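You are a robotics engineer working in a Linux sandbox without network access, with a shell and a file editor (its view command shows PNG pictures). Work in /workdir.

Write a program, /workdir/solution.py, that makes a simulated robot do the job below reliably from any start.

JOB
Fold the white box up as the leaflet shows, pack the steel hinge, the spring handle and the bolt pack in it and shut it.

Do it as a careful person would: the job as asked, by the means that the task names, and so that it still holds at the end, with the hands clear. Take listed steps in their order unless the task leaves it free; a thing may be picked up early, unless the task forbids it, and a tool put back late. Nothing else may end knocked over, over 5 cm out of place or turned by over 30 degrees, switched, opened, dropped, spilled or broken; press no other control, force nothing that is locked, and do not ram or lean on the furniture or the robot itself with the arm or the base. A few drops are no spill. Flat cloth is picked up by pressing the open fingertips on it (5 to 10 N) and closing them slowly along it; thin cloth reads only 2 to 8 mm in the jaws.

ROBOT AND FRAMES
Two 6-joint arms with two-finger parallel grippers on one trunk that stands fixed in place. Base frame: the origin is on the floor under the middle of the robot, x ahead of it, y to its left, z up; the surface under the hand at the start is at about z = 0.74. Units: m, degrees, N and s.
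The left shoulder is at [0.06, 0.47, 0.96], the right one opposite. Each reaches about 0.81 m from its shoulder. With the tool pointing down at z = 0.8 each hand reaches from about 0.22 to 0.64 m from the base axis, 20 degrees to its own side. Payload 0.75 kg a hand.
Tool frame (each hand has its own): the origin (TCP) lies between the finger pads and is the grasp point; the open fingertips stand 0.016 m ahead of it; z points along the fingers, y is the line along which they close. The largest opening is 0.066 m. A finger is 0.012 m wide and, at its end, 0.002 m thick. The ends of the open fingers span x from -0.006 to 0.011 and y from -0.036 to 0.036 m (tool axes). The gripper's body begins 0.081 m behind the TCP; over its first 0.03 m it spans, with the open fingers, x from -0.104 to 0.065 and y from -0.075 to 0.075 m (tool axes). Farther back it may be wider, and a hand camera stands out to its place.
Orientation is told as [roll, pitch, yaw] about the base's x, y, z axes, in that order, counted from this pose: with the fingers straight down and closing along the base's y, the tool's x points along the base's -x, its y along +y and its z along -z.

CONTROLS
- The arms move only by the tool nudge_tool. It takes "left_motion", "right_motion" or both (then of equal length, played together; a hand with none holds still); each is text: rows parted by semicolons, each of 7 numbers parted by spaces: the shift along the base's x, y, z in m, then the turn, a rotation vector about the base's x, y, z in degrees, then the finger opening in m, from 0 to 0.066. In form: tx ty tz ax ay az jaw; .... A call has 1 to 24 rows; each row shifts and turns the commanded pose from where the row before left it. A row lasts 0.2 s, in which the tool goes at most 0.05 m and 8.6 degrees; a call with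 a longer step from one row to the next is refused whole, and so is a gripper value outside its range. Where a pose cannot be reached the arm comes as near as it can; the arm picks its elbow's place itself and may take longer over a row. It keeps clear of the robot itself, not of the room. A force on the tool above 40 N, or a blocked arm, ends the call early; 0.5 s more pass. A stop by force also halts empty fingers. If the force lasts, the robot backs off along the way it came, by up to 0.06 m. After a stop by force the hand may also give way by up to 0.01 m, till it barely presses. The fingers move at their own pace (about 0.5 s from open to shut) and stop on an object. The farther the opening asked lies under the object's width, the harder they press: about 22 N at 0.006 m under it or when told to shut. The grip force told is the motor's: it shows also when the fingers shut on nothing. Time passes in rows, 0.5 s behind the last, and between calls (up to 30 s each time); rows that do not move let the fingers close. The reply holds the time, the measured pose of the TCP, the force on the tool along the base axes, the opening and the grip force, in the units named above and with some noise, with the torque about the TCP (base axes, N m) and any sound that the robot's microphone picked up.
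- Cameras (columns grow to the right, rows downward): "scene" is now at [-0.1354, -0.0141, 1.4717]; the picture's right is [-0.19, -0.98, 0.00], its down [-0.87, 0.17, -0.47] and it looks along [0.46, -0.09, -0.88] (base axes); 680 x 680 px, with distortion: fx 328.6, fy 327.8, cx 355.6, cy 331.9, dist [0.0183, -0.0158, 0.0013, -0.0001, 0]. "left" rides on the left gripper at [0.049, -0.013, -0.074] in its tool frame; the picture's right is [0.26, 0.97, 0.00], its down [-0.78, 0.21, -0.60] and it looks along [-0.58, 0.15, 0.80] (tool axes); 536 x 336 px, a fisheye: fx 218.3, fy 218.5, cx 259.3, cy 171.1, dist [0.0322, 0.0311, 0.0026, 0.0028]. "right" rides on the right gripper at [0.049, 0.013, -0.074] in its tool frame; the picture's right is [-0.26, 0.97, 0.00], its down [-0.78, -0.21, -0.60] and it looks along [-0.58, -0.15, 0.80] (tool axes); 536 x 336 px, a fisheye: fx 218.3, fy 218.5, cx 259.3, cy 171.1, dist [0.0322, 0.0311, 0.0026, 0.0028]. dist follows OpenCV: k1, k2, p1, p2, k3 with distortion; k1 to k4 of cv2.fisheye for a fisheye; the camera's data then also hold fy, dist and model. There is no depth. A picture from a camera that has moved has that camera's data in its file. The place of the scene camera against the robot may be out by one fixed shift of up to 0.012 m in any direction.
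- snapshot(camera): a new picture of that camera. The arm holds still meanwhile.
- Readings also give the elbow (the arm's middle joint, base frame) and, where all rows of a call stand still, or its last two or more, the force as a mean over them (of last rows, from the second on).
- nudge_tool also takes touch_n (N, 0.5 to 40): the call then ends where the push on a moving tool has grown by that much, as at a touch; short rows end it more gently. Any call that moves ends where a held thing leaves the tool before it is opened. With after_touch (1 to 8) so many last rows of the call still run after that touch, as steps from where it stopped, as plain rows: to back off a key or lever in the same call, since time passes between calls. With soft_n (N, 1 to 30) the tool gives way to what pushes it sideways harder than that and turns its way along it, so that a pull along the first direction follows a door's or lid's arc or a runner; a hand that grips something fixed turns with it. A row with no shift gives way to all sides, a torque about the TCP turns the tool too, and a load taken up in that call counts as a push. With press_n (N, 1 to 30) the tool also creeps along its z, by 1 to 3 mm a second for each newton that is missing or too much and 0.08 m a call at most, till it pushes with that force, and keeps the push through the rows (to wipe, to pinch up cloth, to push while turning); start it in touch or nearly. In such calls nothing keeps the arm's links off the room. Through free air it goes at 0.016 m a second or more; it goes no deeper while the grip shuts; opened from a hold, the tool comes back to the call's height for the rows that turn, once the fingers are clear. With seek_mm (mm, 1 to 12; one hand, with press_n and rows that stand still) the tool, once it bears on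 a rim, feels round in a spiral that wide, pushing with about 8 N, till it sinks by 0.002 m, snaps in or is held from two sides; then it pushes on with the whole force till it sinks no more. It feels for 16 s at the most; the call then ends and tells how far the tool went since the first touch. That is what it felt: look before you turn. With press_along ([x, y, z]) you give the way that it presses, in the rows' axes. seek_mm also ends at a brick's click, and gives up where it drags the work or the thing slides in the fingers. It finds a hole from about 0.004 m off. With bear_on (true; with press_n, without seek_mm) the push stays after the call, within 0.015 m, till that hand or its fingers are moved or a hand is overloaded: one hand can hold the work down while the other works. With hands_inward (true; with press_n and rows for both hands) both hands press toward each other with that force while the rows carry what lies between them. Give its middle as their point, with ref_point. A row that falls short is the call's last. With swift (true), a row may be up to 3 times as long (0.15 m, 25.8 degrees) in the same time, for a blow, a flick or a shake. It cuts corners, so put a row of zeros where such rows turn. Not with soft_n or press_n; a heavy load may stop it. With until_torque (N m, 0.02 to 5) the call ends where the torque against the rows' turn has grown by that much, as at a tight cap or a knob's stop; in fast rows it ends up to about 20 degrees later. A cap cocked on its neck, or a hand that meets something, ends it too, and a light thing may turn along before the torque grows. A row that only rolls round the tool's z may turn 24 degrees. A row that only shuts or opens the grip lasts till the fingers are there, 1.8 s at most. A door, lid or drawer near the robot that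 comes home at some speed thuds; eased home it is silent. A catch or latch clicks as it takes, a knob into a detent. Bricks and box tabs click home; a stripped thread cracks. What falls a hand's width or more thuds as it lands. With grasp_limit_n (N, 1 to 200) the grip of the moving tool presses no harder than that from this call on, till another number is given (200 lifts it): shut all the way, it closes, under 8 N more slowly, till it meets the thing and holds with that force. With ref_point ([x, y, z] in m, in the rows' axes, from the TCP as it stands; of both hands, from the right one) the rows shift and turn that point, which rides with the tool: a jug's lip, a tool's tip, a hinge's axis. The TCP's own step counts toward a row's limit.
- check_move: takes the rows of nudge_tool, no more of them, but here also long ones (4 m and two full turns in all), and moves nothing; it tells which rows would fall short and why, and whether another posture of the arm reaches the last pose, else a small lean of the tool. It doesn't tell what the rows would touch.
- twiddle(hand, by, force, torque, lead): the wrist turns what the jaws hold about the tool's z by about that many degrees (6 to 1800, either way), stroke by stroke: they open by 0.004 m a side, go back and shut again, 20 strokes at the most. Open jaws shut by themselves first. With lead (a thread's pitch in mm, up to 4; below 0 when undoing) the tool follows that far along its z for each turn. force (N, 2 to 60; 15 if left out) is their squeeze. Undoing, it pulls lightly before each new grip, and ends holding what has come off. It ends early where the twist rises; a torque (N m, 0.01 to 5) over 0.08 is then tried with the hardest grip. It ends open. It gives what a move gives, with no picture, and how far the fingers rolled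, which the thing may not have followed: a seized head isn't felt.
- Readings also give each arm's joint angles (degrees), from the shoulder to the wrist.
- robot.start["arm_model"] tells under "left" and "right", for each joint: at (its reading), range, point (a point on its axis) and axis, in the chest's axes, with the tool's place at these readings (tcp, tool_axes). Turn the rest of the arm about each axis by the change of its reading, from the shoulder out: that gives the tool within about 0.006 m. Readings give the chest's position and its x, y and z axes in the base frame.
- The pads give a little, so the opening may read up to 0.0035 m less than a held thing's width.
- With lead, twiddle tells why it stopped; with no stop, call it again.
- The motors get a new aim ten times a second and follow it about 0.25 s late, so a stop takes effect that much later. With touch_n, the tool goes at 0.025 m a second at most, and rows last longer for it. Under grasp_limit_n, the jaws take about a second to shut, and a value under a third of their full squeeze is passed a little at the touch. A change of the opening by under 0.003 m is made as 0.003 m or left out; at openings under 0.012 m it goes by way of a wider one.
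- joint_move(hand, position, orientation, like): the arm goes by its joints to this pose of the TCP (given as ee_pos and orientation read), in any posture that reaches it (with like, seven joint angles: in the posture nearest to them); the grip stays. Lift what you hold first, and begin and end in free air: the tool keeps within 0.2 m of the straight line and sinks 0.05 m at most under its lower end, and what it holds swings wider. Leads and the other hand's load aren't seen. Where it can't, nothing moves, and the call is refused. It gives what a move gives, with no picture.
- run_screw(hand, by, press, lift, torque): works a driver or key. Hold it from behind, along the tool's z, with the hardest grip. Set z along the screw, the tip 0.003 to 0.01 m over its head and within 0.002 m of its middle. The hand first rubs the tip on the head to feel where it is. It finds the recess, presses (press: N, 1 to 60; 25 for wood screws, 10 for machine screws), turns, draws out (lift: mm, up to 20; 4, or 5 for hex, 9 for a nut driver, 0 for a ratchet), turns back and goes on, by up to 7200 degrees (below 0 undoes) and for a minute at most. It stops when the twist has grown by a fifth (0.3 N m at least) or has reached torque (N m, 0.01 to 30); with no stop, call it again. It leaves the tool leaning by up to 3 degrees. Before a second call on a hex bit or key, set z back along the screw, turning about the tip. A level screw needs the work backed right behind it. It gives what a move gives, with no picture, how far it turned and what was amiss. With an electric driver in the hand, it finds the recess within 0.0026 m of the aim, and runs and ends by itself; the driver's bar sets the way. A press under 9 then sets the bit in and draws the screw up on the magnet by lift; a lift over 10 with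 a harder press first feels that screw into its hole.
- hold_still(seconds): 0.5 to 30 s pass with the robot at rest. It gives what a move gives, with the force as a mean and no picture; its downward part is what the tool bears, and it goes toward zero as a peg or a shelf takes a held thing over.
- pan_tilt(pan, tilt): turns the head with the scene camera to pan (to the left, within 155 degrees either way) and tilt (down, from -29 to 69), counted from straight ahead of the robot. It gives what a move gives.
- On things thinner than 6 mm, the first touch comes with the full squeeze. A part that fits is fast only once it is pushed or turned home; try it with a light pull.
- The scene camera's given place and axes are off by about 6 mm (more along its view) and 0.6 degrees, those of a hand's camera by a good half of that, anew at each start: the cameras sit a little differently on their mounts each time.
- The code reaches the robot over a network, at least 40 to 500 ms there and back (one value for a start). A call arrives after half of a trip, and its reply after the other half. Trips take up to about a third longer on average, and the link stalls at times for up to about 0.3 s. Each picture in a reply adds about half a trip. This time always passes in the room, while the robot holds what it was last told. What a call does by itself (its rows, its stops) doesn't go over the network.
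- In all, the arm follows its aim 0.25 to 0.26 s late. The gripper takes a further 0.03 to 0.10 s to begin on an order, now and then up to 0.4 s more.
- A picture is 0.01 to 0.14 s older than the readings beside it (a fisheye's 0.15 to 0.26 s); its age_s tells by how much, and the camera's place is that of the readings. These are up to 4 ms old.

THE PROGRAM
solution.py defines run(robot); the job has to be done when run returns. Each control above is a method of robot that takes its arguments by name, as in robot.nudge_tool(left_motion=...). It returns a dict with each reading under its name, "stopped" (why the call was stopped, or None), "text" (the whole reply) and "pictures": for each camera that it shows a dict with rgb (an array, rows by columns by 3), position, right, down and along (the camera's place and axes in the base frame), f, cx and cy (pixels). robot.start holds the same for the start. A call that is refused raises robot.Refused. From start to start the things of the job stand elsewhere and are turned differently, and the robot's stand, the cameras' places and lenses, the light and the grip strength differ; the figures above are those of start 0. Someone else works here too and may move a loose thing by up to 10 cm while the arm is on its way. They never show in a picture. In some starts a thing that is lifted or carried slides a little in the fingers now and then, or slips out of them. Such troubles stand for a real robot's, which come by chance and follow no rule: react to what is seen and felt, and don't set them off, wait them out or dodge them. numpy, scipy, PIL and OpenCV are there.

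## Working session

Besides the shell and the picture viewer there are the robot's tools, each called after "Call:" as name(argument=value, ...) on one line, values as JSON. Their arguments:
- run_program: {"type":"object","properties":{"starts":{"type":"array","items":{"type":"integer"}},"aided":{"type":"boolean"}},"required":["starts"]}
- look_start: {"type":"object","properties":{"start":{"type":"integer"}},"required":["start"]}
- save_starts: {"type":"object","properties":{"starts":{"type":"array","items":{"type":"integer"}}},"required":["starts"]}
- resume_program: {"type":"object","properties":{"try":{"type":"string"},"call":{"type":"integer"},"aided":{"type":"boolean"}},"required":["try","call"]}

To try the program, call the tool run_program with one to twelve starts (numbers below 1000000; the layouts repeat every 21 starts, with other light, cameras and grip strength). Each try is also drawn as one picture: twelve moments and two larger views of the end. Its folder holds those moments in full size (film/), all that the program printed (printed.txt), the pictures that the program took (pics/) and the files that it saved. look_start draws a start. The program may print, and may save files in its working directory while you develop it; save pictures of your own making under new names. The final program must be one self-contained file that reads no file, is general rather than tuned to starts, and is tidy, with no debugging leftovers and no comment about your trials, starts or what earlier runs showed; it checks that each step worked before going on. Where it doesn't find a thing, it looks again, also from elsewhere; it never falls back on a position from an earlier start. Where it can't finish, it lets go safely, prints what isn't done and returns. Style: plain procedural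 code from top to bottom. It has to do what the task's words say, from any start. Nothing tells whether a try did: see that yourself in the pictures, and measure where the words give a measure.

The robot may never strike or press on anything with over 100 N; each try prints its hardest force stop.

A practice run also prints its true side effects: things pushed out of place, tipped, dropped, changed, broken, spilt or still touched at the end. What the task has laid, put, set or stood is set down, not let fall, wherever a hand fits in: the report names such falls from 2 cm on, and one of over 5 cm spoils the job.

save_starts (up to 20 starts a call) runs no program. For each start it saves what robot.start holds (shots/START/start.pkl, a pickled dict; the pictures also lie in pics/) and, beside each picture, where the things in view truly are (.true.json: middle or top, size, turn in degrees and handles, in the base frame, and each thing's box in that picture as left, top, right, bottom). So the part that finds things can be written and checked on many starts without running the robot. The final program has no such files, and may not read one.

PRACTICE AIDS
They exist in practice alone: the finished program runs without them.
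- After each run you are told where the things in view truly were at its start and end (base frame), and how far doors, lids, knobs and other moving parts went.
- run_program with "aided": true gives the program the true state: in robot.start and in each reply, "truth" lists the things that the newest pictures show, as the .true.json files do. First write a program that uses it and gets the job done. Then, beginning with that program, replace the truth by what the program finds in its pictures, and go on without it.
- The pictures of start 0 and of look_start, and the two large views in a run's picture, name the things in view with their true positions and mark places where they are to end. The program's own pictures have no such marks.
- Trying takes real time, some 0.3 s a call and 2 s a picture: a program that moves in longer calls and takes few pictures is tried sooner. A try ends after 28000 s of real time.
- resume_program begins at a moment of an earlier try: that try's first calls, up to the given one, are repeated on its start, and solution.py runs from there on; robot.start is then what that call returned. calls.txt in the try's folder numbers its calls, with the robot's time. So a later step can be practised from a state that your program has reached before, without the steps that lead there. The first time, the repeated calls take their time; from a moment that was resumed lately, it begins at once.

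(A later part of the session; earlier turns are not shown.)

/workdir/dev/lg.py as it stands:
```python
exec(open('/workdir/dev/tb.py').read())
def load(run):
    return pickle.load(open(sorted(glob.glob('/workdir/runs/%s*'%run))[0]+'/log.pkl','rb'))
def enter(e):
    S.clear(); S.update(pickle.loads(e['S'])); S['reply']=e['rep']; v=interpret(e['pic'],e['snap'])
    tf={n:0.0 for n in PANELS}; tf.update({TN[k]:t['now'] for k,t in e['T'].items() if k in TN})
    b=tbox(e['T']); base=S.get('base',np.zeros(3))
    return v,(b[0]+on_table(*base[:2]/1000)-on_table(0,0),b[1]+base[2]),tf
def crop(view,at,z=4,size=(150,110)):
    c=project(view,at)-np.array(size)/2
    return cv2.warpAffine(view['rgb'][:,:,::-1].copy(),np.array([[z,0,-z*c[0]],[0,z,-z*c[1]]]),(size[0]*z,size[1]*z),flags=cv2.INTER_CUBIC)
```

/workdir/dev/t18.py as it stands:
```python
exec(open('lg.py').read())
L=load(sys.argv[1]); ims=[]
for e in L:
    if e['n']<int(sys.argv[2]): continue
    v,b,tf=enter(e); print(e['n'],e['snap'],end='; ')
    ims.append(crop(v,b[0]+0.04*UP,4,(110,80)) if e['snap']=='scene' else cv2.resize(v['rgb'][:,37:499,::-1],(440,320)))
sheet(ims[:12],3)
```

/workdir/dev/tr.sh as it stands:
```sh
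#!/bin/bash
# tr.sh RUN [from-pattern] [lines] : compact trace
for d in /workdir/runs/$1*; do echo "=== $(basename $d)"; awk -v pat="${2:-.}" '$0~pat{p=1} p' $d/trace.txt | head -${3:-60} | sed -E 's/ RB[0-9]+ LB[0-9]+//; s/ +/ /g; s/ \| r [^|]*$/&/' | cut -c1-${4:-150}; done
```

Call:
run_program(starts=[21,43,65,87,111,133,157,180], aided=true)

```text
start 21: the program ran to its end; ended at 893 s after 429 calls; force stops 0; side effects: none; picture: runs/070_start21/film.png
truly, at the start (base frame, m): white box middle [0.38, -0.182, 0.741], turned 129.0 degrees; steel hinge middle [0.465, 0.036, 0.749], turned -128.0 degrees; white box inside top [0.378, -0.183, 0.743], turned 129.0 degrees; spring handle middle [0.573, 0.006, 0.752], turned -145.0 degrees; bolt pack middle [0.629, -0.087, 0.75], turned -159.0 degrees; white box back wall middle [0.295, -0.249, 0.741], turned to -0.0 degrees (shut 90.0, open 0.0); white box left back ear middle [0.366, -0.337, 0.741], turned to 0.0 degrees (shut 90.0, open 0.0); white box left side middle [0.45, -0.27, 0.741], turned to -0.0 degrees (shut 90.0, open 0.0); white box right front ear middle [0.393, -0.026, 0.741], turned to -0.0 degrees (shut 90.0, open 0.0); white box right back ear middle [0.225, -0.16, 0.741], turned to 0.0 degrees (shut 90.0, open 0.0); white box right side middle [0.309, -0.093, 0.741], turned to -0.0 degrees (shut 90.0, open 0.0); white box lid middle [0.215, -0.313, 0.741], turned to 0.0 degrees (shut 90.0, open 0.0); white box front wall middle [0.464, -0.114, 0.741], turned to -0.0 degrees (shut 90.0, open 0.0); white box left lid wing middle [0.276, -0.396, 0.741], turned to 0.0 degrees (shut 90.0, open 0.0); white box left front ear middle [0.534, -0.203, 0.741], turned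 to -0.0 degrees (shut 90.0, open 0.0); white box wall top middle [0.488, -0.095, 0.741], turned to -0.0 degrees (shut 90.0, open 0.0)
truly, at the end (base frame, m): white box middle [0.408, 0.025, 0.741], turned 167.0 degrees; white box inside top [0.408, 0.023, 0.743], turned 167.0 degrees; bolt pack middle [0.384, 0.058, 0.753], turned -105.0 degrees; white box right front ear middle [0.37, 0.114, 0.768], turned to 89.6 degrees (shut 90.0, open 0.0); white box wall top middle [0.426, 0.101, 0.795], turned to 83.0 degrees (shut 90.0, open 0.0); leaflet middle [0.538, -0.493, 0.873], turned -141.0 degrees; white box front wall middle [0.427, 0.105, 0.768], turned to 89.5 degrees (shut 90.0, open 0.0); white box inner wall middle [0.425, 0.098, 0.769], turned to 96.2 degrees (shut 90.0, open 0.0); white box right lid wing middle [0.327, 0.042, 0.774], turned to 87.9 degrees (shut 90.0, open 0.0); white box right side middle [0.324, 0.045, 0.768], turned to 89.3 degrees (shut 90.0, open 0.0); white box left front ear middle [0.482, 0.088, 0.768], turned to 89.6 degrees (shut 90.0, open 0.0); white box lid middle [0.407, 0.02, 0.794], turned to 90.8 degrees (shut 90.0, open 0.0); white box right back ear middle [0.335, -0.038, 0.768], turned to 89.9 degrees (shut 90.0, open 0.0); white box back wall middle [0.39, -0.055, 0.768], turned to 89.5 degrees (shut 90.0, open 0.0); white box left side middle [0.493, 0.005, 0.768], turned to 89.4 degrees (shut 90.0, open 0.0); white box left back ear middle [0.446, -0.064, 0.768], turned to 89.6 degrees (shut 90.0, open 0.0)
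truly, parts that move: white box back wall turns from 90 (shut) to 0 (open) degrees: -0 at the start, -0.4 to 90.5 on the way, 89.5 at the end; white box left back ear turns from 90 (shut) to 0 (open) degrees: 0 at the start, -5.7 to 143 on the way, 89.6 at the end; white box left side turns from 90 (shut) to 0 (open) degrees: -0 at the start, -0 to 137.4 on the way, 89.4 at the end; white box right front ear turns from 90 (shut) to 0 (open) degrees: -0 at the start, -12.1 to 140.5 on the way, 89.6 at the end; white box right back ear turns from 90 (shut) to 0 (open) degrees: 0 at the start, -12.1 to 142.3 on the way, 89.9 at the end; white box right side turns from 90 (shut) to 0 (open) degrees: -0 at the start, -7.4 to 140.5 on the way, 89.3 at the end; white box lid turns from 90 (shut) to 0 (open) degrees: 0 at the start, -0.6 to 90.8 on the way, 90.8 at the end; white box front wall turns from 90 (shut) to 0 (open) degrees: -0 at the start, -0 to 90.6 on the way, 89.5 at the end
end 429 s306 n271 a77 RS89 LS89 RF90 LF90 RB90 LB90 FW90 WT83 IW96 BW90 LID91 LW88 RW88 FL93 click, click

start 43: the program ran to its end; ended at 923 s after 429 calls; force stops 0; side effects: none; picture: runs/070_start43/film.png
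truly, at the start (base frame, m): white box middle [0.393, -0.219, 0.741], turned 132.0 degrees; steel hinge middle [0.417, 0.062, 0.749], turned -133.0 degrees; white box inside top [0.392, -0.22, 0.743], turned 132.0 degrees; spring handle middle [0.554, -0.001, 0.752], turned -154.0 degrees; bolt pack middle [0.638, -0.125, 0.75], turned -98.0 degrees; white box right front ear middle [0.398, -0.063, 0.741], turned to -0.0 degrees (shut 90.0, open 0.0); white box back wall middle [0.313, -0.291, 0.741], turned to -0.0 degrees (shut 90.0, open 0.0); white box left back ear middle [0.388, -0.375, 0.741], turned to 0.0 degrees (shut 90.0, open 0.0); white box left side middle [0.469, -0.304, 0.741], turned to -0.0 degrees (shut 90.0, open 0.0); white box right back ear middle [0.238, -0.206, 0.741], turned to 0.0 degrees (shut 90.0, open 0.0); white box right side middle [0.318, -0.135, 0.741], turned to -0.0 degrees (shut 90.0, open 0.0); white box lid middle [0.236, -0.36, 0.741], turned to 0.0 degrees (shut 90.0, open 0.0); white box front wall middle [0.474, -0.147, 0.741], turned to -0.0 degrees (shut 90.0, open 0.0); white box left lid wing middle [0.302, -0.438, 0.741], turned to 0.0 degrees (shut 90.0, open 0.0); white box right lid wing middle [0.165, -0.286, 0.741], turned to 0.0 degrees (shut 90.0, open 0.0); white box inner wall middle [0.518, -0.108, 0.741], turned to -0.0 degrees (shut 90.0, open 0.0)
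truly, at the end (base frame, m): steel hinge middle [0.371, 0.043, 0.752], turned 78.0 degrees; white box right front ear middle [0.361, 0.109, 0.768], turned to 89.6 degrees (shut 90.0, open 0.0); white box wall top middle [0.418, 0.097, 0.795], turned to 83.9 degrees (shut 90.0, open 0.0); white box front wall middle [0.418, 0.1, 0.768], turned to 89.5 degrees (shut 90.0, open 0.0); white box inner wall middle [0.417, 0.093, 0.769], turned to 95.3 degrees (shut 90.0, open 0.0); leaflet middle [0.561, -0.478, 0.873], turned -138.0 degrees; white box right lid wing middle [0.32, 0.036, 0.774], turned to 87.9 degrees (shut 90.0, open 0.0); white box right side middle [0.316, 0.038, 0.768], turned to 89.2 degrees (shut 90.0, open 0.0); white box lid middle [0.401, 0.016, 0.794], turned to 89.8 degrees (shut 90.0, open 0.0); white box back wall middle [0.385, -0.06, 0.768], turned to 90.4 degrees (shut 90.0, open 0.0); white box left side middle [0.486, 0.002, 0.768], turned to 89.2 degrees (shut 90.0, open 0.0)
truly, parts that move: white box right front ear turns from 90 (shut) to 0 (open) degrees: -0 at the start, -9.5 to 137.4 on the way, 89.6 at the end; white box back wall turns from 90 (shut) to 0 (open) degrees: -0 at the start, -0.5 to 90.5 on the way, 90.4 at the end; white box left back ear turns from 90 (shut) to 0 (open) degrees: 0 at the start, -7.1 to 142.2 on the way, 90.4 at the end; white box left side turns from 90 (shut) to 0 (open) degrees: -0 at the start, -0 to 138.1 on the way, 89.2 at the end; white box right back ear turns from 90 (shut) to 0 (open) degrees: 0 at the start, -9.5 to 143.7 on the way, 90 at the end; white box right side turns from 90 (shut) to 0 (open) degrees: -0 at the start, -4.9 to 139.3 on the way, 89.2 at the end; white box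 lid turns from 90 (shut) to 0 (open) degrees: 0 at the start, -0.7 to 89.8 on the way, 89.8 at the end; white box front wall turns from 90 (shut) to 0 (open) degrees: -0 at the start, -0 to 90.5 on the way, 89.5 at the end
end 429 s298 n269 a78 RS89 LS89 RF90 LF90 RB90 LB90 FW90 WT84 IW95 BW90 LID90 LW87 RW88 FL94 click, click

start 65: the program ran to its end; ended at 937 s after 462 calls; force stops 0; side effects: none; picture: runs/070_start65/film.png
truly, at the start (base frame, m): white box middle [0.26, -0.173, 0.741], turned 137.0 degrees; steel hinge middle [0.456, 0.068, 0.749], turned -119.0 degrees; white box inside top [0.259, -0.174, 0.743], turned 137.0 degrees; spring handle middle [0.527, 0.034, 0.752], turned -145.0 degrees; bolt pack middle [0.521, -0.081, 0.75], turned -112.0 degrees; white box left side middle [0.343, -0.25, 0.741], turned to -0.0 degrees (shut 90.0, open 0.0); white box left front ear middle [0.416, -0.171, 0.741], turned to -0.0 degrees (shut 90.0, open 0.0); white box front wall middle [0.334, -0.094, 0.741], turned to -0.0 degrees (shut 90.0, open 0.0); white box right front ear middle [0.25, -0.017, 0.741], turned to -0.0 degrees (shut 90.0, open 0.0); white box wall top middle [0.354, -0.072, 0.741], turned to -0.0 degrees (shut 90.0, open 0.0); white box inner wall middle [0.374, -0.05, 0.741], turned to -0.0 degrees (shut 90.0, open 0.0); white box left back ear middle [0.27, -0.329, 0.741], turned to 0.0 degrees (shut 90.0, open 0.0); white box back wall middle [0.187, -0.253, 0.741], turned to -0.0 degrees (shut 90.0, open 0.0); white box right side middle [0.177, -0.096, 0.741], turned to -0.0 degrees (shut 90.0, open 0.0); white box left lid wing middle [0.19, -0.4, 0.741], turned to 0.0 degrees (shut 90.0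, open 0.0); white box lid middle [0.117, -0.328, 0.741], turned to 0.0 degrees (shut 90.0, open 0.0)
truly, at the end (base frame, m): white box middle [0.395, 0.023, 0.741], turned 167.0 degrees; steel hinge middle [0.434, 0.039, 0.752], turned 77.0 degrees; bolt pack middle [0.369, 0.048, 0.753], turned -102.0 degrees; leaflet middle [0.511, -0.518, 0.873], turned -139.0 degrees; white box wall top middle [0.413, 0.1, 0.795], turned to 82.8 degrees (shut 90.0, open 0.0); white box front wall middle [0.413, 0.103, 0.768], turned to 89.5 degrees (shut 90.0, open 0.0); white box inner wall middle [0.412, 0.096, 0.769], turned to 96.4 degrees (shut 90.0, open 0.0); white box right lid wing middle [0.314, 0.04, 0.774], turned to 87.9 degrees (shut 90.0, open 0.0); white box right side middle [0.31, 0.043, 0.768], turned to 89.2 degrees (shut 90.0, open 0.0); white box lid middle [0.394, 0.018, 0.795], turned to 90.6 degrees (shut 90.0, open 0.0); white box back wall middle [0.377, -0.056, 0.768], turned to 89.4 degrees (shut 90.0, open 0.0); white box left side middle [0.48, 0.004, 0.768], turned to 89.2 degrees (shut 90.0, open 0.0)
truly, parts that move: white box left side turns from 90 (shut) to 0 (open) degrees: -0 at the start, -0 to 138 on the way, 89.2 at the end; white box left front ear turns from 90 (shut) to 0 (open) degrees: -0 at the start, -6.8 to 146.3 on the way, 89.6 at the end; white box front wall turns from 90 (shut) to 0 (open) degrees: -0 at the start, -0.1 to 90.5 on the way, 89.5 at the end; white box right front ear turns from 90 (shut) to 0 (open) degrees: -0 at the start, -12.3 to 138.7 on the way, 89.6 at the end; white box wall top turns from 90 (shut) to 0 (open) degrees: -0 at the start, -0 to 100.2 on the way, 82.8 at the end; white box inner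 wall turns from 90 (shut) to 0 (open) degrees: -0 at the start, -0 to 109.9 on the way, 96.4 at the end; white box left back ear turns from 90 (shut) to 0 (open) degrees: 0 at the start, -6.8 to 139.3 on the way, 90.1 at the end; white box back wall turns from 90 (shut) to 0 (open) degrees: -0 at the start, -1.1 to 90.5 on the way, 89.4 at the end
   !! 62 ['stopped in row 16 (left hand): the held thing left the tool; the commanded pose is now the measured one']
end 462 s296 n263 a77 RS89 LS89 RF90 LF90 RB90 LB90 FW90 WT83 IW96 BW89 LID91 LW87 RW88 FL94 click, click

start 87: the program ran to its end; ended at 989 s after 471 calls; force stops 0; side effects: none; picture: runs/070_start87/film.png
truly, at the start (base frame, m): white box middle [0.341, -0.291, 0.741], turned 134.0 degrees; steel hinge middle [0.477, 0.04, 0.749], turned -159.0 degrees; white box inside top [0.34, -0.292, 0.743], turned 134.0 degrees; spring handle middle [0.52, -0.04, 0.752], turned -131.0 degrees; bolt pack middle [0.642, -0.121, 0.75], turned -121.0 degrees; white box front wall middle [0.419, -0.216, 0.741], turned to -0.0 degrees (shut 90.0, open 0.0); white box wall top middle [0.441, -0.195, 0.741], turned to -0.0 degrees (shut 90.0, open 0.0); white box left side middle [0.42, -0.373, 0.741], turned to -0.0 degrees (shut 90.0, open 0.0); white box left front ear middle [0.497, -0.298, 0.741], turned to -0.0 degrees (shut 90.0, open 0.0); white box inner wall middle [0.462, -0.175, 0.741], turned to -0.0 degrees (shut 90.0, open 0.0); white box right side middle [0.263, -0.209, 0.741], turned to -0.0 degrees (shut 90.0, open 0.0); white box right front ear middle [0.341, -0.135, 0.741], turned to -0.0 degrees (shut 90.0, open 0.0); white box back wall middle [0.263, -0.366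, 0.741], turned to -0.0 degrees (shut 90.0, open 0.0); white box left back ear middle [0.342, -0.447, 0.741], turned to 0.0 degrees (shut 90.0, open 0.0); leaflet middle [0.585, -0.447, 0.873], turned -141.0 degrees; white box right back ear middle [0.185, -0.284, 0.741], turned to 0.0 degrees (shut 90.0, open 0.0)
truly, at the end (base frame, m): white box middle [0.352, -0.037, 0.741], turned 168.0 degrees; steel hinge middle [0.396, -0.017, 0.752], turned 76.0 degrees; white box inside top [0.351, -0.039, 0.743], turned 168.0 degrees; spring handle middle [0.346, -0.068, 0.755], turned -14.0 degrees; bolt pack middle [0.332, 0.0, 0.753], turned -102.0 degrees; white box lid flap middle [0.322, -0.175, 0.913], turned to 58.4 degrees (shut 90.0, open 0.0); white box lid middle [0.321, -0.18, 0.824], turned to 73.9 degrees (shut 90.0, open 0.0); white box left lid wing middle [0.421, -0.202, 0.827], turned to 0.8 degrees (shut 90.0, open 0.0); white box right lid wing middle [0.227, -0.148, 0.829], turned to 34.8 degrees (shut 90.0, open 0.0); white box wall top middle [0.368, 0.04, 0.795], turned to 84.7 degrees (shut 90.0, open 0.0); leaflet middle [0.585, -0.447, 0.873], turned -141.0 degrees; white box front wall middle [0.369, 0.043, 0.768], turned to 89.5 degrees (shut 90.0, open 0.0); white box back wall middle [0.329, -0.143, 0.745], turned to 7.0 degrees (shut 90.0, open 0.0); white box inner wall middle [0.367, 0.036, 0.769], turned to 94.5 degrees (shut 90.0, open 0.0); white box left back ear middle [0.391, -0.129, 0.768], turned to 83.1 degrees (shut 90.0, open 0.0); white box right back ear middle [0.279, -0.104, 0.767], turned to 85.1 degrees (shut 90.0, open 0.0)
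truly, parts that move: white box front wall turns from 90 (shut) to 0 (open) degrees: -0 at the start, -0 to 90.6 on the way, 89.5 at the end; white box wall top turns from 90 (shut) to 0 (open) degrees: -0 at the start, -0 to 101.6 on the way, 84.7 at the end; white box left side turns from 90 (shut) to 0 (open) degrees: -0 at the start, -0 to 137.7 on the way, 89.1 at the end; white box left front ear turns from 90 (shut) to 0 (open) degrees: -0 at the start, -6.3 to 144.1 on the way, 89.6 at the end; white box inner wall turns from 90 (shut) to 0 (open) degrees: -0 at the start, -0 to 104.4 on the way, 94.5 at the end; white box right side turns from 90 (shut) to 0 (open) degrees: -0 at the start, -6.5 to 140.3 on the way, 91.1 at the end; white box right front ear turns from 90 (shut) to 0 (open) degrees: -0 at the start, -11.7 to 138.5 on the way, 89.6 at the end; white box back wall turns from 90 (shut) to 0 (open) degrees: -0 at the start, -0.7 to 13.1 on the way, 7 at the end
299 look s 1,1,1 BW~28(BAD) LID~32 | s289 n265 a71 RS90 LS89 RF90 LF90 RB85 LB83 FW90 WT83 IW97 BW9 LID103
300 look s 1,1,1 BW~28(BAD) LID~32 RW~0 LW~120 | s289 n265 a71 RS90 LS89 RF90 LF90 RB85 LB83 FW90 WT83 IW97 BW9 LID103
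310 look s 2,-0,1 BW~28(BAD) LID~28 RW~60 LW~120 | s284 n266 a71 TILT1 RS90 LS89 RF90 LF90 RB85 LB83 FW90 WT84 IW96 BW9 LID55 RW59 FL-14
311 look s 2,-0,1 BW~28(BAD) LID~28 FL~12 | s284 n266 a71 RS90 LS89 RF90 LF90 RB85 LB83 FW90 WT84 IW96 BW9 LID55 RW59 FL-14
323 look s 0,0,0 BW~16 LID~32(BAD) FL~60 | s284 n265 a71 RS90 LS89 RF90 LF90 RB85 LB83 FW90 WT84 IW95 BW9 LID46 RW59 FL53
324 look s 0,0,0 BW~16 LID~32(BAD) | s284 n265 a71 RS90 LS89 RF90 LF90 RB85 LB83 FW90 WT84 IW95 BW9 LID46 RW59 FL53
341 look s 1,0,0 BW~16 LID~32(BAD) | s284 n265 a71 RS90 LS89 RF90 LF90 RB85 LB83 FW90 WT85 IW95 BW5 LID46 RW59 FL53
358 look s 0,0,0 BW~16 LID~32(BAD) | s284 n265 a71 RS90 LS89 RF90 LF90 RB85 LB83 FW90 WT85 IW95 BW5 LID46 RW59 FL53
369 look s 1,0,0 BW~16 LID~32(BAD) | s284 n265 a71 RS90 LS89 RF90 LF90 RB85 LB83 FW90 WT85 IW95 BW5 LID46 RW59 FL53
410 look s 1,0,1 BW~36(BAD) LID~32(BAD) | s260 n290 a75 RS90 LS89 RF90 LF90 RB85 LB83 FW90 WT85 IW95 BW7 LID66 RW52 FL58
It did not yet work to tuck_wings.
415 look s 1,-0,1 BW~36(BAD) LID~32(BAD) | s260 n290 a75 RS90 LS89 RF90 LF90 RB85 LB83 FW90 WT85 IW95 BW7 LID66 RW52 FL58
   !! 436 ['stopped in row 24 (left hand): the arm was blocked; the commanded pose is now the measured one']
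Trouble while trying to tuck_wings: stopped in row 24 (left hand): the arm was blocked; the commanded pose is now the measured one
444 look s 1,-1,1 BW~40(BAD) LID~32(BAD) | s239 n279 a75 RS91 LS89 RF90 LF90 RB84 LB83 FW90 WT85 IW94 BW7 LID70 RW51 FL58
467 look s 1,-1,0 BW~40(BAD) LID~36(BAD) | s223 n275 a78 RS91 LS89 RF90 LF90 RB85 LB83 FW90 WT85 IW94 BW7 LID74 RW35 FL58
It did not yet work to tuck_wings.
FAILED tuck_wings
end 471 s223 n275 a78 RS91 LS89 RF90 LF90 RB85 LB83 FW90 WT85 IW94 BW7 LID74 RW35 FL58 click, click

start 111: the program ran to its end; ended at 178 s after 104 calls; force stops 0; side effects: none; picture: runs/070_start111/film.png
truly, at the start (base frame, m): white box middle [0.354, -0.123, 0.741], turned 127.0 degrees; steel hinge middle [0.456, 0.101, 0.749], turned -140.0 degrees; white box inside top [0.352, -0.124, 0.743], turned 127.0 degrees; spring handle middle [0.555, 0.053, 0.752], turned -167.0 degrees; bolt pack middle [0.596, -0.177, 0.75], turned -115.0 degrees; white box left side middle [0.421, -0.214, 0.741], turned to -0.0 degrees (shut 90.0, open 0.0); white box left back ear middle [0.335, -0.278, 0.741], turned to 0.0 degrees (shut 90.0, open 0.0); white box back wall middle [0.267, -0.187, 0.741], turned to -0.0 degrees (shut 90.0, open 0.0); white box right front ear middle [0.373, 0.032, 0.741], turned to -0.0 degrees (shut 90.0, open 0.0); white box left front ear middle [0.507, -0.149, 0.741], turned to -0.0 degrees (shut 90.0, open 0.0); white box front wall middle [0.441, -0.058, 0.741], turned to -0.0 degrees (shut 90.0, open 0.0); white box right side middle [0.286, -0.032, 0.741], turned to -0.0 degrees (shut 90.0, open 0.0); white box left lid wing middle [0.243, -0.333, 0.741], turned to 0.0 degrees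 (shut 90.0, open 0.0); white box wall top middle [0.465, -0.04, 0.741], turned to -0.0 degrees (shut 90.0, open 0.0); white box lid middle [0.184, -0.249, 0.741], turned to 0.0 degrees (shut 90.0, open 0.0); white box right back ear middle [0.2, -0.096, 0.741], turned to 0.0 degrees (shut 90.0, open 0.0)
truly, at the end (base frame, m): white box middle [0.354, -0.123, 0.741], turned 127.0 degrees; steel hinge middle [0.456, 0.101, 0.749], turned -140.0 degrees; white box inside top [0.352, -0.124, 0.743], turned 127.0 degrees; spring handle middle [0.555, 0.053, 0.752], turned -167.0 degrees; bolt pack middle [0.596, -0.177, 0.75], turned -115.0 degrees; white box left lid wing middle [0.243, -0.333, 0.741], turned to 0.0 degrees (shut 90.0, open 0.0); white box left back ear middle [0.335, -0.278, 0.741], turned to 0.0 degrees (shut 90.0, open 0.0); white box lid middle [0.184, -0.249, 0.741], turned to 0.0 degrees (shut 90.0, open 0.0); leaflet middle [0.56, -0.476, 0.873], turned -134.0 degrees; white box back wall middle [0.267, -0.187, 0.741], turned to -0.0 degrees (shut 90.0, open 0.0); white box left side middle [0.421, -0.214, 0.741], turned to -0.0 degrees (shut 90.0, open 0.0); white box right front ear middle [0.373, 0.032, 0.741], turned to -0.0 degrees (shut 90.0, open 0.0); white box right lid wing middle [0.12, -0.169, 0.741], turned to 0.0 degrees (shut 90.0, open 0.0); white box right back ear middle [0.2, -0.096, 0.741], turned to 0.0 degrees (shut 90.0, open 0.0); white box left front ear middle [0.507, -0.149, 0.741], turned to -0.0 degrees (shut 90.0, open 0.0); white box right side middle [0.286, -0.032, 0.741], turned to -0.0 degrees (shut 90.0, open 0.0)
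truly, parts that move: white box left side turns from 90 (shut) to 0 (open) degrees: -0 at the start, -0 to -0 on the way, -0 at the end; white box left back ear turns from 90 (shut) to 0 (open) degrees: 0 at the start, 0 to 0 on the way, 0 at the end; white box back wall turns from 90 (shut) to 0 (open) degrees: -0 at the start, -0 to -0 on the way, -0 at the end; white box right front ear turns from 90 (shut) to 0 (open) degrees: -0 at the start, -0 to -0 on the way, -0 at the end; white box left front ear turns from 90 (shut) to 0 (open) degrees: -0 at the start, -0 to -0 on the way, -0 at the end; white box front wall turns from 90 (shut) to 0 (open) degrees: -0 at the start, -0 to -0 on the way, -0 at the end; white box right side turns from 90 (shut) to 0 (open) degrees: -0 at the start, -0 to -0 on the way, -0 at the end; white box left lid wing turns from 90 (shut) to 0 (open) degrees: 0 at the start, 0 to 0 on the way, 0 at the end
It did not yet work to first_survey.
It did not yet work to first_survey.
It did not yet work to first_survey.
FAILED first_survey
end 104 s163 n337 a37

start 133: the program ran to its end; ended at 887 s after 450 calls; force stops 0; side effects: none; picture: runs/070_start133/film.png
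truly, at the start (base frame, m): white box middle [0.355, -0.2, 0.741], turned 151.0 degrees; steel hinge middle [0.473, 0.044, 0.749], turned -139.0 degrees; white box inside top [0.354, -0.202, 0.743], turned 151.0 degrees; spring handle middle [0.558, 0.019, 0.752], turned -135.0 degrees; bolt pack middle [0.608, -0.07, 0.75], turned -155.0 degrees; white box right front ear middle [0.309, -0.052, 0.741], turned to -0.0 degrees (shut 90.0, open 0.0); white box inner wall middle [0.437, -0.054, 0.741], turned to -0.0 degrees (shut 90.0, open 0.0); white box wall top middle [0.422, -0.08, 0.741], turned to -0.0 degrees (shut 90.0, open 0.0); white box front wall middle [0.408, -0.106, 0.741], turned to -0.0 degrees (shut 90.0, open 0.0); white box right side middle [0.256, -0.145, 0.741], turned to -0.0 degrees (shut 90.0, open 0.0); white box right back ear middle [0.204, -0.239, 0.741], turned to 0.0 degrees (shut 90.0, open 0.0); white box back wall middle [0.303, -0.295, 0.741], turned to -0.0 degrees (shut 90.0, open 0.0); white box left side middle [0.454, -0.256, 0.741], turned to -0.0 degrees (shut 90.0, open 0.0); white box left front ear middle [0.506, -0.162, 0.741], turned to -0.0 degrees (shut 90.0, open 0.0); white box left back ear middle [0.402, -0.349, 0.741], turned to 0.0 degrees (shut 90.0, open 0.0); white box lid middle [0.252, -0.385, 0.741], turned to 0.0 degrees (shut 90.0, open 0.0)
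truly, at the end (base frame, m): white box middle [0.3, 0.038, 0.741], turned 176.0 degrees; steel hinge middle [0.336, 0.055, 0.752], turned 88.0 degrees; white box inside top [0.299, 0.036, 0.743], turned 176.0 degrees; spring handle middle [0.297, 0.003, 0.755], turned -5.0 degrees; bolt pack middle [0.651, -0.107, 0.75], turned -89.0 degrees; white box lid flap middle [0.281, -0.225, 0.862], turned to 53.8 degrees (shut 90.0, open 0.0); white box wall top middle [0.305, 0.116, 0.795], turned to 82.7 degrees (shut 90.0, open 0.0); white box front wall middle [0.305, 0.12, 0.768], turned to 89.5 degrees (shut 90.0, open 0.0); white box right front ear middle [0.248, 0.12, 0.769], turned to 89.6 degrees (shut 90.0, open 0.0); white box inner wall middle [0.305, 0.113, 0.769], turned to 96.5 degrees (shut 90.0, open 0.0); white box left front ear middle [0.362, 0.112, 0.768], turned to 89.6 degrees (shut 90.0, open 0.0); white box lid middle [0.285, -0.158, 0.8], turned to 10.7 degrees (shut 90.0, open 0.0); white box left lid wing middle [0.378, -0.158, 0.817], turned to 60.7 degrees (shut 90.0, open 0.0); leaflet middle [0.556, -0.468, 0.873], turned -142.0 degrees; white box right lid wing middle [0.194, -0.145, 0.817], turned to 58.8 degrees (shut 90.0, open 0.0); white box right side middle [0.213, 0.044, 0.768], turned to 88.8 degrees (shut 90.0, open 0.0)
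truly, parts that move: white box right front ear turns from 90 (shut) to 0 (open) degrees: -0 at the start, -10.5 to 136.3 on the way, 89.6 at the end; white box inner wall turns from 90 (shut) to 0 (open) degrees: -0 at the start, -0 to 110.4 on the way, 96.5 at the end; white box wall top turns from 90 (shut) to 0 (open) degrees: -0 at the start, -0 to 103.1 on the way, 82.7 at the end; white box front wall turns from 90 (shut) to 0 (open) degrees: -0 at the start, -0 to 90.6 on the way, 89.5 at the end; white box right side turns from 90 (shut) to 0 (open) degrees: -0 at the start, -7 to 139.7 on the way, 88.8 at the end; white box right back ear turns from 90 (shut) to 0 (open) degrees: 0 at the start, -10.4 to 142.9 on the way, 84.6 at the end; white box back wall turns from 90 (shut) to 0 (open) degrees: -0 at the start, -1 to 42.7 on the way, 20.7 at the end; white box left side turns from 90 (shut) to 0 (open) degrees: -0 at the start, -0 to 139.2 on the way, 89.9 at the end
   !! 273 ['stopped in row 2 (left hand): the held thing left the tool; the commanded pose is now the measured one']
   !! 276 ['stopped in row 3 (left hand): the held thing left the tool; the commanded pose is now the measured one']
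It did not yet work to roll_front.
Trouble while trying to pack: the bolt pack is out of reach
Trouble while trying to pack: the bolt pack is out of reach
Trouble while trying to pack: the bolt pack is out of reach
FAILED pack
end 450 s239 n185 a86 RS89 LS90 RF90 LF90 RB85 LB83 FW90 WT83 IW96 BW21 LID11 LW61 RW59 FL54 click, click

start 157: the program ran to its end; ended at 1002 s after 433 calls; force stops 0; side effects: none; picture: runs/070_start157/film.png
truly, at the start (base frame, m): white box middle [0.354, -0.209, 0.741], turned 145.0 degrees; steel hinge middle [0.363, 0.011, 0.749], turned -115.0 degrees; white box inside top [0.353, -0.211, 0.743], turned 145.0 degrees; spring handle middle [0.484, 0.043, 0.752], turned -123.0 degrees; bolt pack middle [0.587, -0.056, 0.75], turned -158.0 degrees; white box right front ear middle [0.324, -0.056, 0.741], turned to -0.0 degrees (shut 90.0, open 0.0); white box left side middle [0.446, -0.275, 0.741], turned to -0.0 degrees (shut 90.0, open 0.0); white box left front ear middle [0.508, -0.187, 0.741], turned to -0.0 degrees (shut 90.0, open 0.0); white box front wall middle [0.417, -0.121, 0.741], turned to -0.0 degrees (shut 90.0, open 0.0); white box left back ear middle [0.384, -0.362, 0.741], turned to 0.0 degrees (shut 90.0, open 0.0); white box inner wall middle [0.451, -0.073, 0.741], turned to -0.0 degrees (shut 90.0, open 0.0); white box back wall middle [0.291, -0.297, 0.741], turned to -0.0 degrees (shut 90.0, open 0.0); white box wall top middle [0.434, -0.097, 0.741], turned to -0.0 degrees (shut 90.0, open 0.0); white box right side middle [0.262, -0.143, 0.741], turned to -0.0 degrees (shut 90.0, open 0.0); white box right back ear middle [0.2, -0.231, 0.741], turned to 0.0 degrees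 (shut 90.0, open 0.0); leaflet middle [0.641, -0.421, 0.873], turned -134.0 degrees
truly, at the end (base frame, m): white box middle [0.403, 0.02, 0.741], turned 167.0 degrees; steel hinge middle [0.441, 0.038, 0.752], turned 78.0 degrees; spring handle middle [0.394, -0.014, 0.755], turned -12.0 degrees; bolt pack middle [0.379, 0.046, 0.753], turned -102.0 degrees; white box right front ear middle [0.364, 0.109, 0.768], turned to 89.6 degrees (shut 90.0, open 0.0); white box wall top middle [0.42, 0.097, 0.795], turned to 82.4 degrees (shut 90.0, open 0.0); white box front wall middle [0.42, 0.1, 0.768], turned to 89.5 degrees (shut 90.0, open 0.0); white box inner wall middle [0.419, 0.093, 0.769], turned to 96.8 degrees (shut 90.0, open 0.0); white box right lid wing middle [0.321, 0.036, 0.774], turned to 87.9 degrees (shut 90.0, open 0.0); white box right side middle [0.318, 0.039, 0.768], turned to 89.3 degrees (shut 90.0, open 0.0); white box lid middle [0.402, 0.015, 0.794], turned to 90.8 degrees (shut 90.0, open 0.0); leaflet middle [0.641, -0.421, 0.873], turned -134.0 degrees; white box back wall middle [0.385, -0.06, 0.768], turned to 89.5 degrees (shut 90.0, open 0.0); white box left side middle [0.487, 0.001, 0.768], turned to 89.3 degrees (shut 90.0, open 0.0)
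truly, parts that move: white box right front ear turns from 90 (shut) to 0 (open) degrees: -0 at the start, -12.9 to 137.8 on the way, 89.6 at the end; white box left side turns from 90 (shut) to 0 (open) degrees: -0 at the start, -0 to 137.9 on the way, 89.3 at the end; white box left front ear turns from 90 (shut) to 0 (open) degrees: -0 at the start, -6.8 to 145.3 on the way, 89.6 at the end; white box front wall turns from 90 (shut) to 0 (open) degrees: -0 at the start, -0 to 90.6 on the way, 89.5 at the end; white box left back ear turns from 90 (shut) to 0 (open) degrees: 0 at the start, -6.8 to 143 on the way, 84.7 at the end; white box inner wall turns from 90 (shut) to 0 (open) degrees: -0 at the start, -0 to 110 on the way, 96.8 at the end; white box back wall turns from 90 (shut) to 0 (open) degrees: -0 at the start, -0.4 to 90.5 on the way, 89.5 at the end; white box wall top turns from 90 (shut) to 0 (open) degrees: -0 at the start, -0 to 101 on the way, 82.4 at the end
end 433 s299 n271 a77 RS89 LS89 RF90 LF90 RB90 LB85 FW90 WT82 IW97 BW90 LID91 LW87 RW88 FL94 click, click

start 180: the program ran to its end; ended at 849 s after 430 calls; force stops 0; side effects: none; picture: runs/070_start180/film.png
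truly, at the start (base frame, m): white box middle [0.296, -0.248, 0.741], turned 126.0 degrees; steel hinge middle [0.484, 0.035, 0.749], turned -138.0 degrees; white box inside top [0.295, -0.249, 0.743], turned 126.0 degrees; spring handle middle [0.564, 0.015, 0.752], turned -126.0 degrees; bolt pack middle [0.594, -0.097, 0.75], turned -150.0 degrees; white box right front ear middle [0.316, -0.093, 0.741], turned to -0.0 degrees (shut 90.0, open 0.0); white box right side middle [0.229, -0.156, 0.741], turned to -0.0 degrees (shut 90.0, open 0.0); leaflet middle [0.553, -0.49, 0.873], turned -137.0 degrees; white box wall top middle [0.408, -0.167, 0.741], turned to -0.0 degrees (shut 90.0, open 0.0); white box inner wall middle [0.432, -0.149, 0.741], turned to -0.0 degrees (shut 90.0, open 0.0); white box front wall middle [0.384, -0.184, 0.741], turned to -0.0 degrees (shut 90.0, open 0.0); white box left side middle [0.363, -0.339, 0.741], turned to -0.0 degrees (shut 90.0, open 0.0); white box left front ear middle [0.449, -0.276, 0.741], turned to -0.0 degrees (shut 90.0, open 0.0); white box left back ear middle [0.276, -0.403, 0.741], turned to 0.0 degrees (shut 90.0, open 0.0); white box right back ear middle [0.143, -0.22, 0.741], turned to 0.0 degrees (shut 90.0, open 0.0); white box back wall middle [0.208, -0.312, 0.741], turned to -0.0 degrees (shut 90.0, open 0.0)
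truly, at the end (base frame, m): white box middle [0.405, 0.024, 0.741], turned 167.0 degrees; white box inside top [0.404, 0.022, 0.743], turned 167.0 degrees; bolt pack middle [0.379, 0.048, 0.753], turned -102.0 degrees; white box right front ear middle [0.366, 0.113, 0.768], turned to 89.6 degrees (shut 90.0, open 0.0); white box wall top middle [0.422, 0.101, 0.795], turned to 84.1 degrees (shut 90.0, open 0.0); leaflet middle [0.553, -0.49, 0.873], turned -137.0 degrees; white box front wall middle [0.423, 0.104, 0.768], turned to 89.5 degrees (shut 90.0, open 0.0); white box inner wall middle [0.421, 0.097, 0.769], turned to 95.1 degrees (shut 90.0, open 0.0); white box right lid wing middle [0.324, 0.041, 0.774], turned to 87.9 degrees (shut 90.0, open 0.0); white box right side middle [0.32, 0.043, 0.768], turned to 89.2 degrees (shut 90.0, open 0.0); white box left front ear middle [0.478, 0.088, 0.768], turned to 89.6 degrees (shut 90.0, open 0.0); white box lid middle [0.404, 0.019, 0.794], turned to 90.4 degrees (shut 90.0, open 0.0); white box right back ear middle [0.331, -0.04, 0.768], turned to 89.8 degrees (shut 90.0, open 0.0); white box back wall middle [0.387, -0.056, 0.768], turned to 89.7 degrees (shut 90.0, open 0.0); white box left side middle [0.49, 0.005, 0.768], turned to 89.2 degrees (shut 90.0, open 0.0); white box left back ear middle [0.444, -0.065, 0.768], turned to 89.8 degrees (shut 90.0, open 0.0)
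truly, parts that move: white box right front ear turns from 90 (shut) to 0 (open) degrees: -0 at the start, -6.2 to 137.8 on the way, 89.6 at the end; white box right side turns from 90 (shut) to 0 (open) degrees: -0 at the start, -5 to 137.7 on the way, 89.2 at the end; white box wall top turns from 90 (shut) to 0 (open) degrees: -0 at the start, -0 to 102.6 on the way, 84.1 at the end; white box inner wall turns from 90 (shut) to 0 (open) degrees: -0 at the start, -0 to 110.3 on the way, 95.1 at the end; white box front wall turns from 90 (shut) to 0 (open) degrees: -0 at the start, -0 to 90.6 on the way, 89.5 at the end; white box left side turns from 90 (shut) to 0 (open) degrees: -0 at the start, -0 to 138 on the way, 89.2 at the end; white box left front ear turns from 90 (shut) to 0 (open) degrees: -0 at the start, -6.9 to 144 on the way, 89.6 at the end; white box left back ear turns from 90 (shut) to 0 (open) degrees: 0 at the start, -6.8 to 142.2 on the way, 89.8 at the end
end 430 s303 n269 a77 RS89 LS89 RF90 LF90 RB90 LB90 FW90 WT84 IW95 BW90 LID90 LW87 RW88 FL94 click, click
```

```bash
cd /workdir/dev; ./tr.sh 070_start87 '== raise_back_wall' 16 200 | sed -E 's/RS[0-9]+ LS[0-9]+ RF[0-9]+ LF[0-9]+ //; s/FW[0-9]+ WT[0-9]+ IW[0-9]+//'; ./tr.sh 070_start21 '== raise_back_wall' 16 200 | sed -E 's/RS[0-9]+ LS[0-9]+ RF[0-9]+ LF[0-9]+ //; s/FW[0-9]+ WT[0-9]+ IW[0-9]+//'; ./tr.sh 070_start133 '== roll_front' 60 200 | sed -E 's/RS[0-9]+ LS[0-9]+ RF[0-9]+ LF[0-9]+ //'
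```

```text
=== 070_start87
## == raise_back_wall 283
## 284 look s 0,-1,0 BW~0 LID~0 | s287 n262 a71 
285 s287 n262 a71  | l 77,-12,82 e -1,-2,2 F 3,5,2 j40 L-0
287 s287 n262 a71  | l 78,-12,14 e -0,-2,2 F -1,-1,3 j40 L-0
288 s288 n261 a71  | l 78,-12,12 e 0,-2,0 F 1,-1,4 j8 L0
289 s288 n261 a71  | r -376,-39,89 e -0,1,-1 F 1,-1,3 j0 L44
290 s288 n261 a71  | r -360,-42,19 e -0,-2,-0 F -0,2,2 j0 L44
291 s289 n261 a71 TILT11  | l 81,-12,12 e 0,-2,-0 F -4,-6,-5 j8 L-11
292 s289 n261 a71 TILT11  | r -306,-43,19 e -1,-2,-1 F -2,2,4 j0 L44
293 s288 n264 a71 TILT2  LID14 FL3 | l 78,-15,12 e 0,-5,2 F 3,6,2 j8 L-0 | r -285,-43,95 e -2,-2,1 F -0,-1,-6 j0 L45
294 s290 n264 a72 TILT2  LID82 FL2 | r -67,-42,198 e -3,-2,-4 F -5,3,0 j0 L44
295 s290 n264 a72 TILT2  LID100 FL2 | r -14,-42,183 e -2,-2,-4 F -6,2,1 j0 L44
297 s289 n265 a72 TILT1  BW9 LID103 | r -301,-39,201 e -1,1,1 F 4,-4,-1 j0 L35
298 s289 n265 a71  BW9 LID103 | r -417,-42,243 e -1,1,2 F 2,-3,1 j66 L9
## 299 look s 1,1,1 BW~28(BAD) LID~32 | s289 n265 a71  BW9 LID103
## == crease_wings 299
=== 070_start21
## == raise_back_wall 282
## 283 look s 1,-1,0 BW~0 LID~0 | s296 n264 a73 
284 s296 n264 a73  | l 76,-12,85 e -2,-2,5 F 2,5,2 j40 L-0
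286 s296 n264 a73  | l 76,-12,17 e -2,-1,5 F -1,-1,2 j40 L-0
287 s296 n264 a73  | l 77,-11,16 e -1,-1,4 F -1,-1,6 j8 L-0
288 s296 n264 a73  | r -375,-39,88 e 1,1,-1 F 1,-1,2 j0 L44
289 s296 n264 a73  | r -362,-43,17 e -2,-3,-3 F -2,4,2 j0 L44
290 s298 n267 a73 TILT11  | l 79,-13,16 e -1,-3,4 F -4,-7,-2 j8 L-11
291 s298 n266 a73 TILT11  | r -308,-41,18 e -3,-1,-2 F -2,2,3 j0 L44
292 s300 n270 a74 TILT1  LID14 FL3 | l 78,-17,17 e 0,-7,6 F 2,4,5 j8 L-0 | r -285,-42,95 e -2,-2,1 F -1,0,-5 j0 L45
293 s301 n271 a74  LID25 | r -65,-43,198 e -1,-3,-4 F -5,3,0 j0 L44
294 s301 n271 a74  LID27 | r -15,-42,184 e -3,-2,-4 F -6,2,1 j0 L44
296 s300 n272 a74  BW42 LID27 | r -300,-38,200 e 0,2,0 F 2,-5,-1 j0 L35
297 s300 n272 a74  BW42 LID27 | r -424,-30,243 e -2,1,3 F 1,-4,2 j66 L9
## 298 look s 0,-1,-0 BW~36 LID~20 | s300 n272 a74  BW42 LID27
## == crease_wings 298
=== 070_start133
## == roll_front 257
## 258 front [50, 55, 8] | s283 n257 a75 FW49 WT57
259 s283 n257 a75 FW49 WT57 | l 197,7,114 e 1,-3,1 F -0,6,2 j60 L-46 | r -53,-3,86 e -3,1,-5 F -5,3,2 j0 L27
261 s283 n257 a75 FW49 WT57 | r -53,-3,3 e -3,1,-3 F -6,3,6 j0 L28
262 s286 n257 a75 FW48 WT57 | r -50,-4,3 e 0,0,-4 F -8,5,12 j0 L28
263 s286 n257 a75 FW48 WT57 | l 131,8,68 e 1,-3,2 F 1,4,2 j60 L-46
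264 s288 n257 a75 FW61 WT63 | l 103,5,69 e 2,-5,3 F 1,4,2 j60 L-46
265 s288 n257 a75 FW70 WT68 IW2 | l 81,8,67 e 4,-6,3 F 4,4,3 j60 L-46
266 s288 n257 a75 FW81 WT61 IW2 | l 72,7,64 e 7,-8,2 F 4,5,3 j60 L-46
267 s288 n257 a75 FW85 WT60 IW2 | l 69,8,62 e 9,-9,1 F 3,-0,-5 j57 L-44
268 s288 n257 a75 FW89 WT59 IW4 | l 66,9,62 e 6,-10,5 F 2,-1,-3 j54 L-38
269 s288 n257 a75 FW90 WT69 IW7 | l 63,10,55 e 3,-10,8 F 1,1,1 j54 L-28
270 s288 n257 a75 FW87 WT86 IW7 | l 65,13,46 e 2,-8,6 F 3,3,3 j54 L-20
271 s288 n257 a75 FW87 WT94 IW12 | l 65,13,40 e -1,-7,7 F 3,5,5 j50 L-13
272 s288 n257 a75 FW87 WT93 IW26 | l 67,13,35 e -3,-5,8 F 4,6,7 j45 L-7
## !! 273 ['stopped in row 2 (left hand): the held thing left the tool; the commanded pose is now the measured one']
274 s288 n256 a75 FW88 WT95 IW41 | l 70,14,28 e -5,-4,7 F -2,-3,1 j36 L-1
274 s288 n256 a75 FW88 WT95 IW41 | l 70,14,28 e -5,-4,7 F -2,-3,1 j36 L-1
275 s288 n256 a75 FW90 WT98 IW44 | l 73,12,29 e -7,-4,12 F 4,8,3 j30 L3
## !! 276 ['stopped in row 3 (left hand): the held thing left the tool; the commanded pose is now the measured one']
277 s292 n262 a72 FW90 WT95 IW64 | l 78,1,30 e 0,-6,12 F 8,6,5 j20 L10
277 s292 n262 a72 FW90 WT95 IW64 | l 78,1,30 e 0,-6,12 F 8,6,5 j20 L10
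278 s293 n264 a72 TILT2 FW90 WT94 IW64 BW2 | l 78,-2,35 e 0,-9,18 F 11,12,11 j23 L17
279 s293 n265 a71 TILT2 FW91 WT94 IW66 BW2 | l 79,-3,36 e 1,-10,19 F 12,11,13 j26 L25
280 s293 n265 a71 FW90 WT94 IW65 | l 79,-2,33 e 1,-10,15 F 3,1,-0 j17 L1
281 s293 n265 a71 FW90 WT93 IW66 | l 79,-2,32 e 1,-10,16 F 11,10,8 j19 L9
282 s293 n265 a71 TILT1 FW90 WT92 IW67 | l 79,-3,34 e 2,-10,17 F 11,9,9 j22 L17
283 s293 n267 a71 FW90 WT90 IW71 | l 79,-2,34 e 2,-10,16 F 2,-2,0 j18 L9
284 s293 n267 a71 TILT1 FW91 WT89 IW71 | l 80,-3,34 e 2,-11,17 F 13,12,10 j21 L17
285 s294 n267 a71 FW91 WT89 IW72 | l 80,-4,36 e 3,-12,19 F 14,12,12 j24 L24
286 s294 n267 a71 FW89 WT92 IW69 | l 79,-2,32 e 2,-9,14 F -1,-5,-1 j16 L-3
287 s294 n267 a71 FW90 WT87 IW75 | l 79,-2,32 e 1,-10,15 F 9,8,6 j17 L5
288 s294 n267 a71 TILT1 FW91 WT86 IW76 | l 79,-3,34 e 1,-10,17 F 11,11,8 j20 L13
289 s294 n267 a71 FW90 WT90 IW71 | l 79,-2,33 e 1,-10,15 F 3,2,0 j16 L1
290 s294 n267 a71 FW90 WT88 IW74 | l 79,-3,33 e 1,-10,16 F 10,10,7 j18 L9
291 s294 n267 a71 TILT1 FW91 WT87 IW74 | l 79,-3,34 e 1,-10,17 F 11,11,9 j21 L16
292 s294 n267 a71 FW88 WT84 IW63 | l 78,-3,35 e 1,-11,18 F -2,-2,1 j34 L16
293 s294 n267 a71 FW52 WT61 IW43 | l 74,4,119 e -4,-4,9 F -1,-3,-3 j50 L-11
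294 s292 n267 a71 FW52 WT60 IW43 | r -56,-3,72 e -3,1,-13 F -1,1,-4 j0 L27
296 s292 n267 a71 FW52 WT60 IW43 | l 257,151,236 e -3,-5,16 F -2,-5,0 j66 L-5 | r -418,-27,244 e -3,1,4 F 2,-3,1 j66 L9
## 297 look s -2,-1,1 | s292 n267 a71 FW52 WT60 IW43
## 297 front [50, 55, 8] | s292 n267 a71 FW52 WT60 IW43
## It did not yet work to roll_front.
299 s292 n267 a71 FW52 WT60 IW43 | l 246,183,225 e -1,-1,5 F 1,-0,3 j66 L-3
301 s292 n267 a71 FW52 WT60 IW43 | r -416,-42,239 e -1,0,-1 F 0,-0,4 j66 L9
## 302 front [50, 55, 8] | s292 n267 a71 FW52 WT60 IW43
303 s292 n267 a71 FW52 WT60 IW43 | r -37,-95,87 e -2,-1,-4 F -9,5,-1 j50 L20
305 s292 n267 a71 FW52 WT60 IW43 | r -36,-88,15 e -1,-0,-5 F 1,-1,2 j50 L20
306 s291 n265 a71 FW52 WT60 IW42 | r -36,-87,15 e -1,1,-6 F 1,-1,6 j2 L20
307 s275 n260 a78 FW52 WT60 IW42 | r -37,-87,17 e -2,1,-5 F -4,3,1 j2 L20
308 s275 n260 a78 FW52 WT60 IW42 | r -36,-86,17 e -1,2,-5 F -7,5,2 j30 L19
309 s275 n260 a78 FW52 WT60 IW42 | r -38,-93,84 e -3,1,-8 F 0,0,-4 j30 L19
310 s275 n260 a78 FW52 WT60 IW42 | r -408,-4,243 e -1,2,2 F 2,-3,0 j66 L8
## 311 look s -1,-1,0 LS~80 | s275 n260 a78 FW52 WT60 IW42
312 s275 n260 a78 FW52 WT60 IW42 | l 196,8,116 e 0,-3,2 F 1,5,2 j60 L-46 | r -52,-5,88 e -1,-1,-3 F -6,3,1 j0 L28
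314 s276 n259 a78 FW52 WT60 IW42 | r -54,-4,3 e -4,0,-3 F -5,3,5 j0 L27
315 s279 n258 a78 FW52 WT60 IW42 | r -50,-4,2 e -0,-0,-4 F -9,4,13 j0 L28
316 s279 n258 a78 FW52 WT60 IW42 | l 129,8,68 e -2,-2,2 F 1,5,2 j60 L-47
317 s279 n258 a78 FW52 WT60 IW42 | l 99,7,67 e -1,-3,1 F 2,5,3 j60 L-47
318 s280 n259 a78 FW65 WT59 IW42 | l 87,4,70 e 8,-8,5 F 10,9,13 j59 L-47
```

```bash
cd /workdir/dev; grep '##' ../runs/070_start111/trace.txt | head; python3 t18.py 070_start111 0
```

```text
## == first_survey 2
##   4 look s 0,0,0  | s163 n337 a37 
## It did not yet work to first_survey.
## It did not yet work to first_survey.
## It did not yet work to first_survey.
## FAILED first_survey
## end 104 s163 n337 a37  
4 scene; 5 scene; 8 left; 11 left; 14 left; 17 left; 21 right; 24 right; 27 right; 30 right; 32 scene; 38 scene; 39 scene; 42 left; 45 left; 48 left; 51 left; 55 right; 58 right; 61 right; 64 right; 66 scene; 72 scene; 73 scene; 76 left; 79 left; 82 left; 85 left; 89 right; 92 right; 95 right; 98 right; 100 scene; 
```

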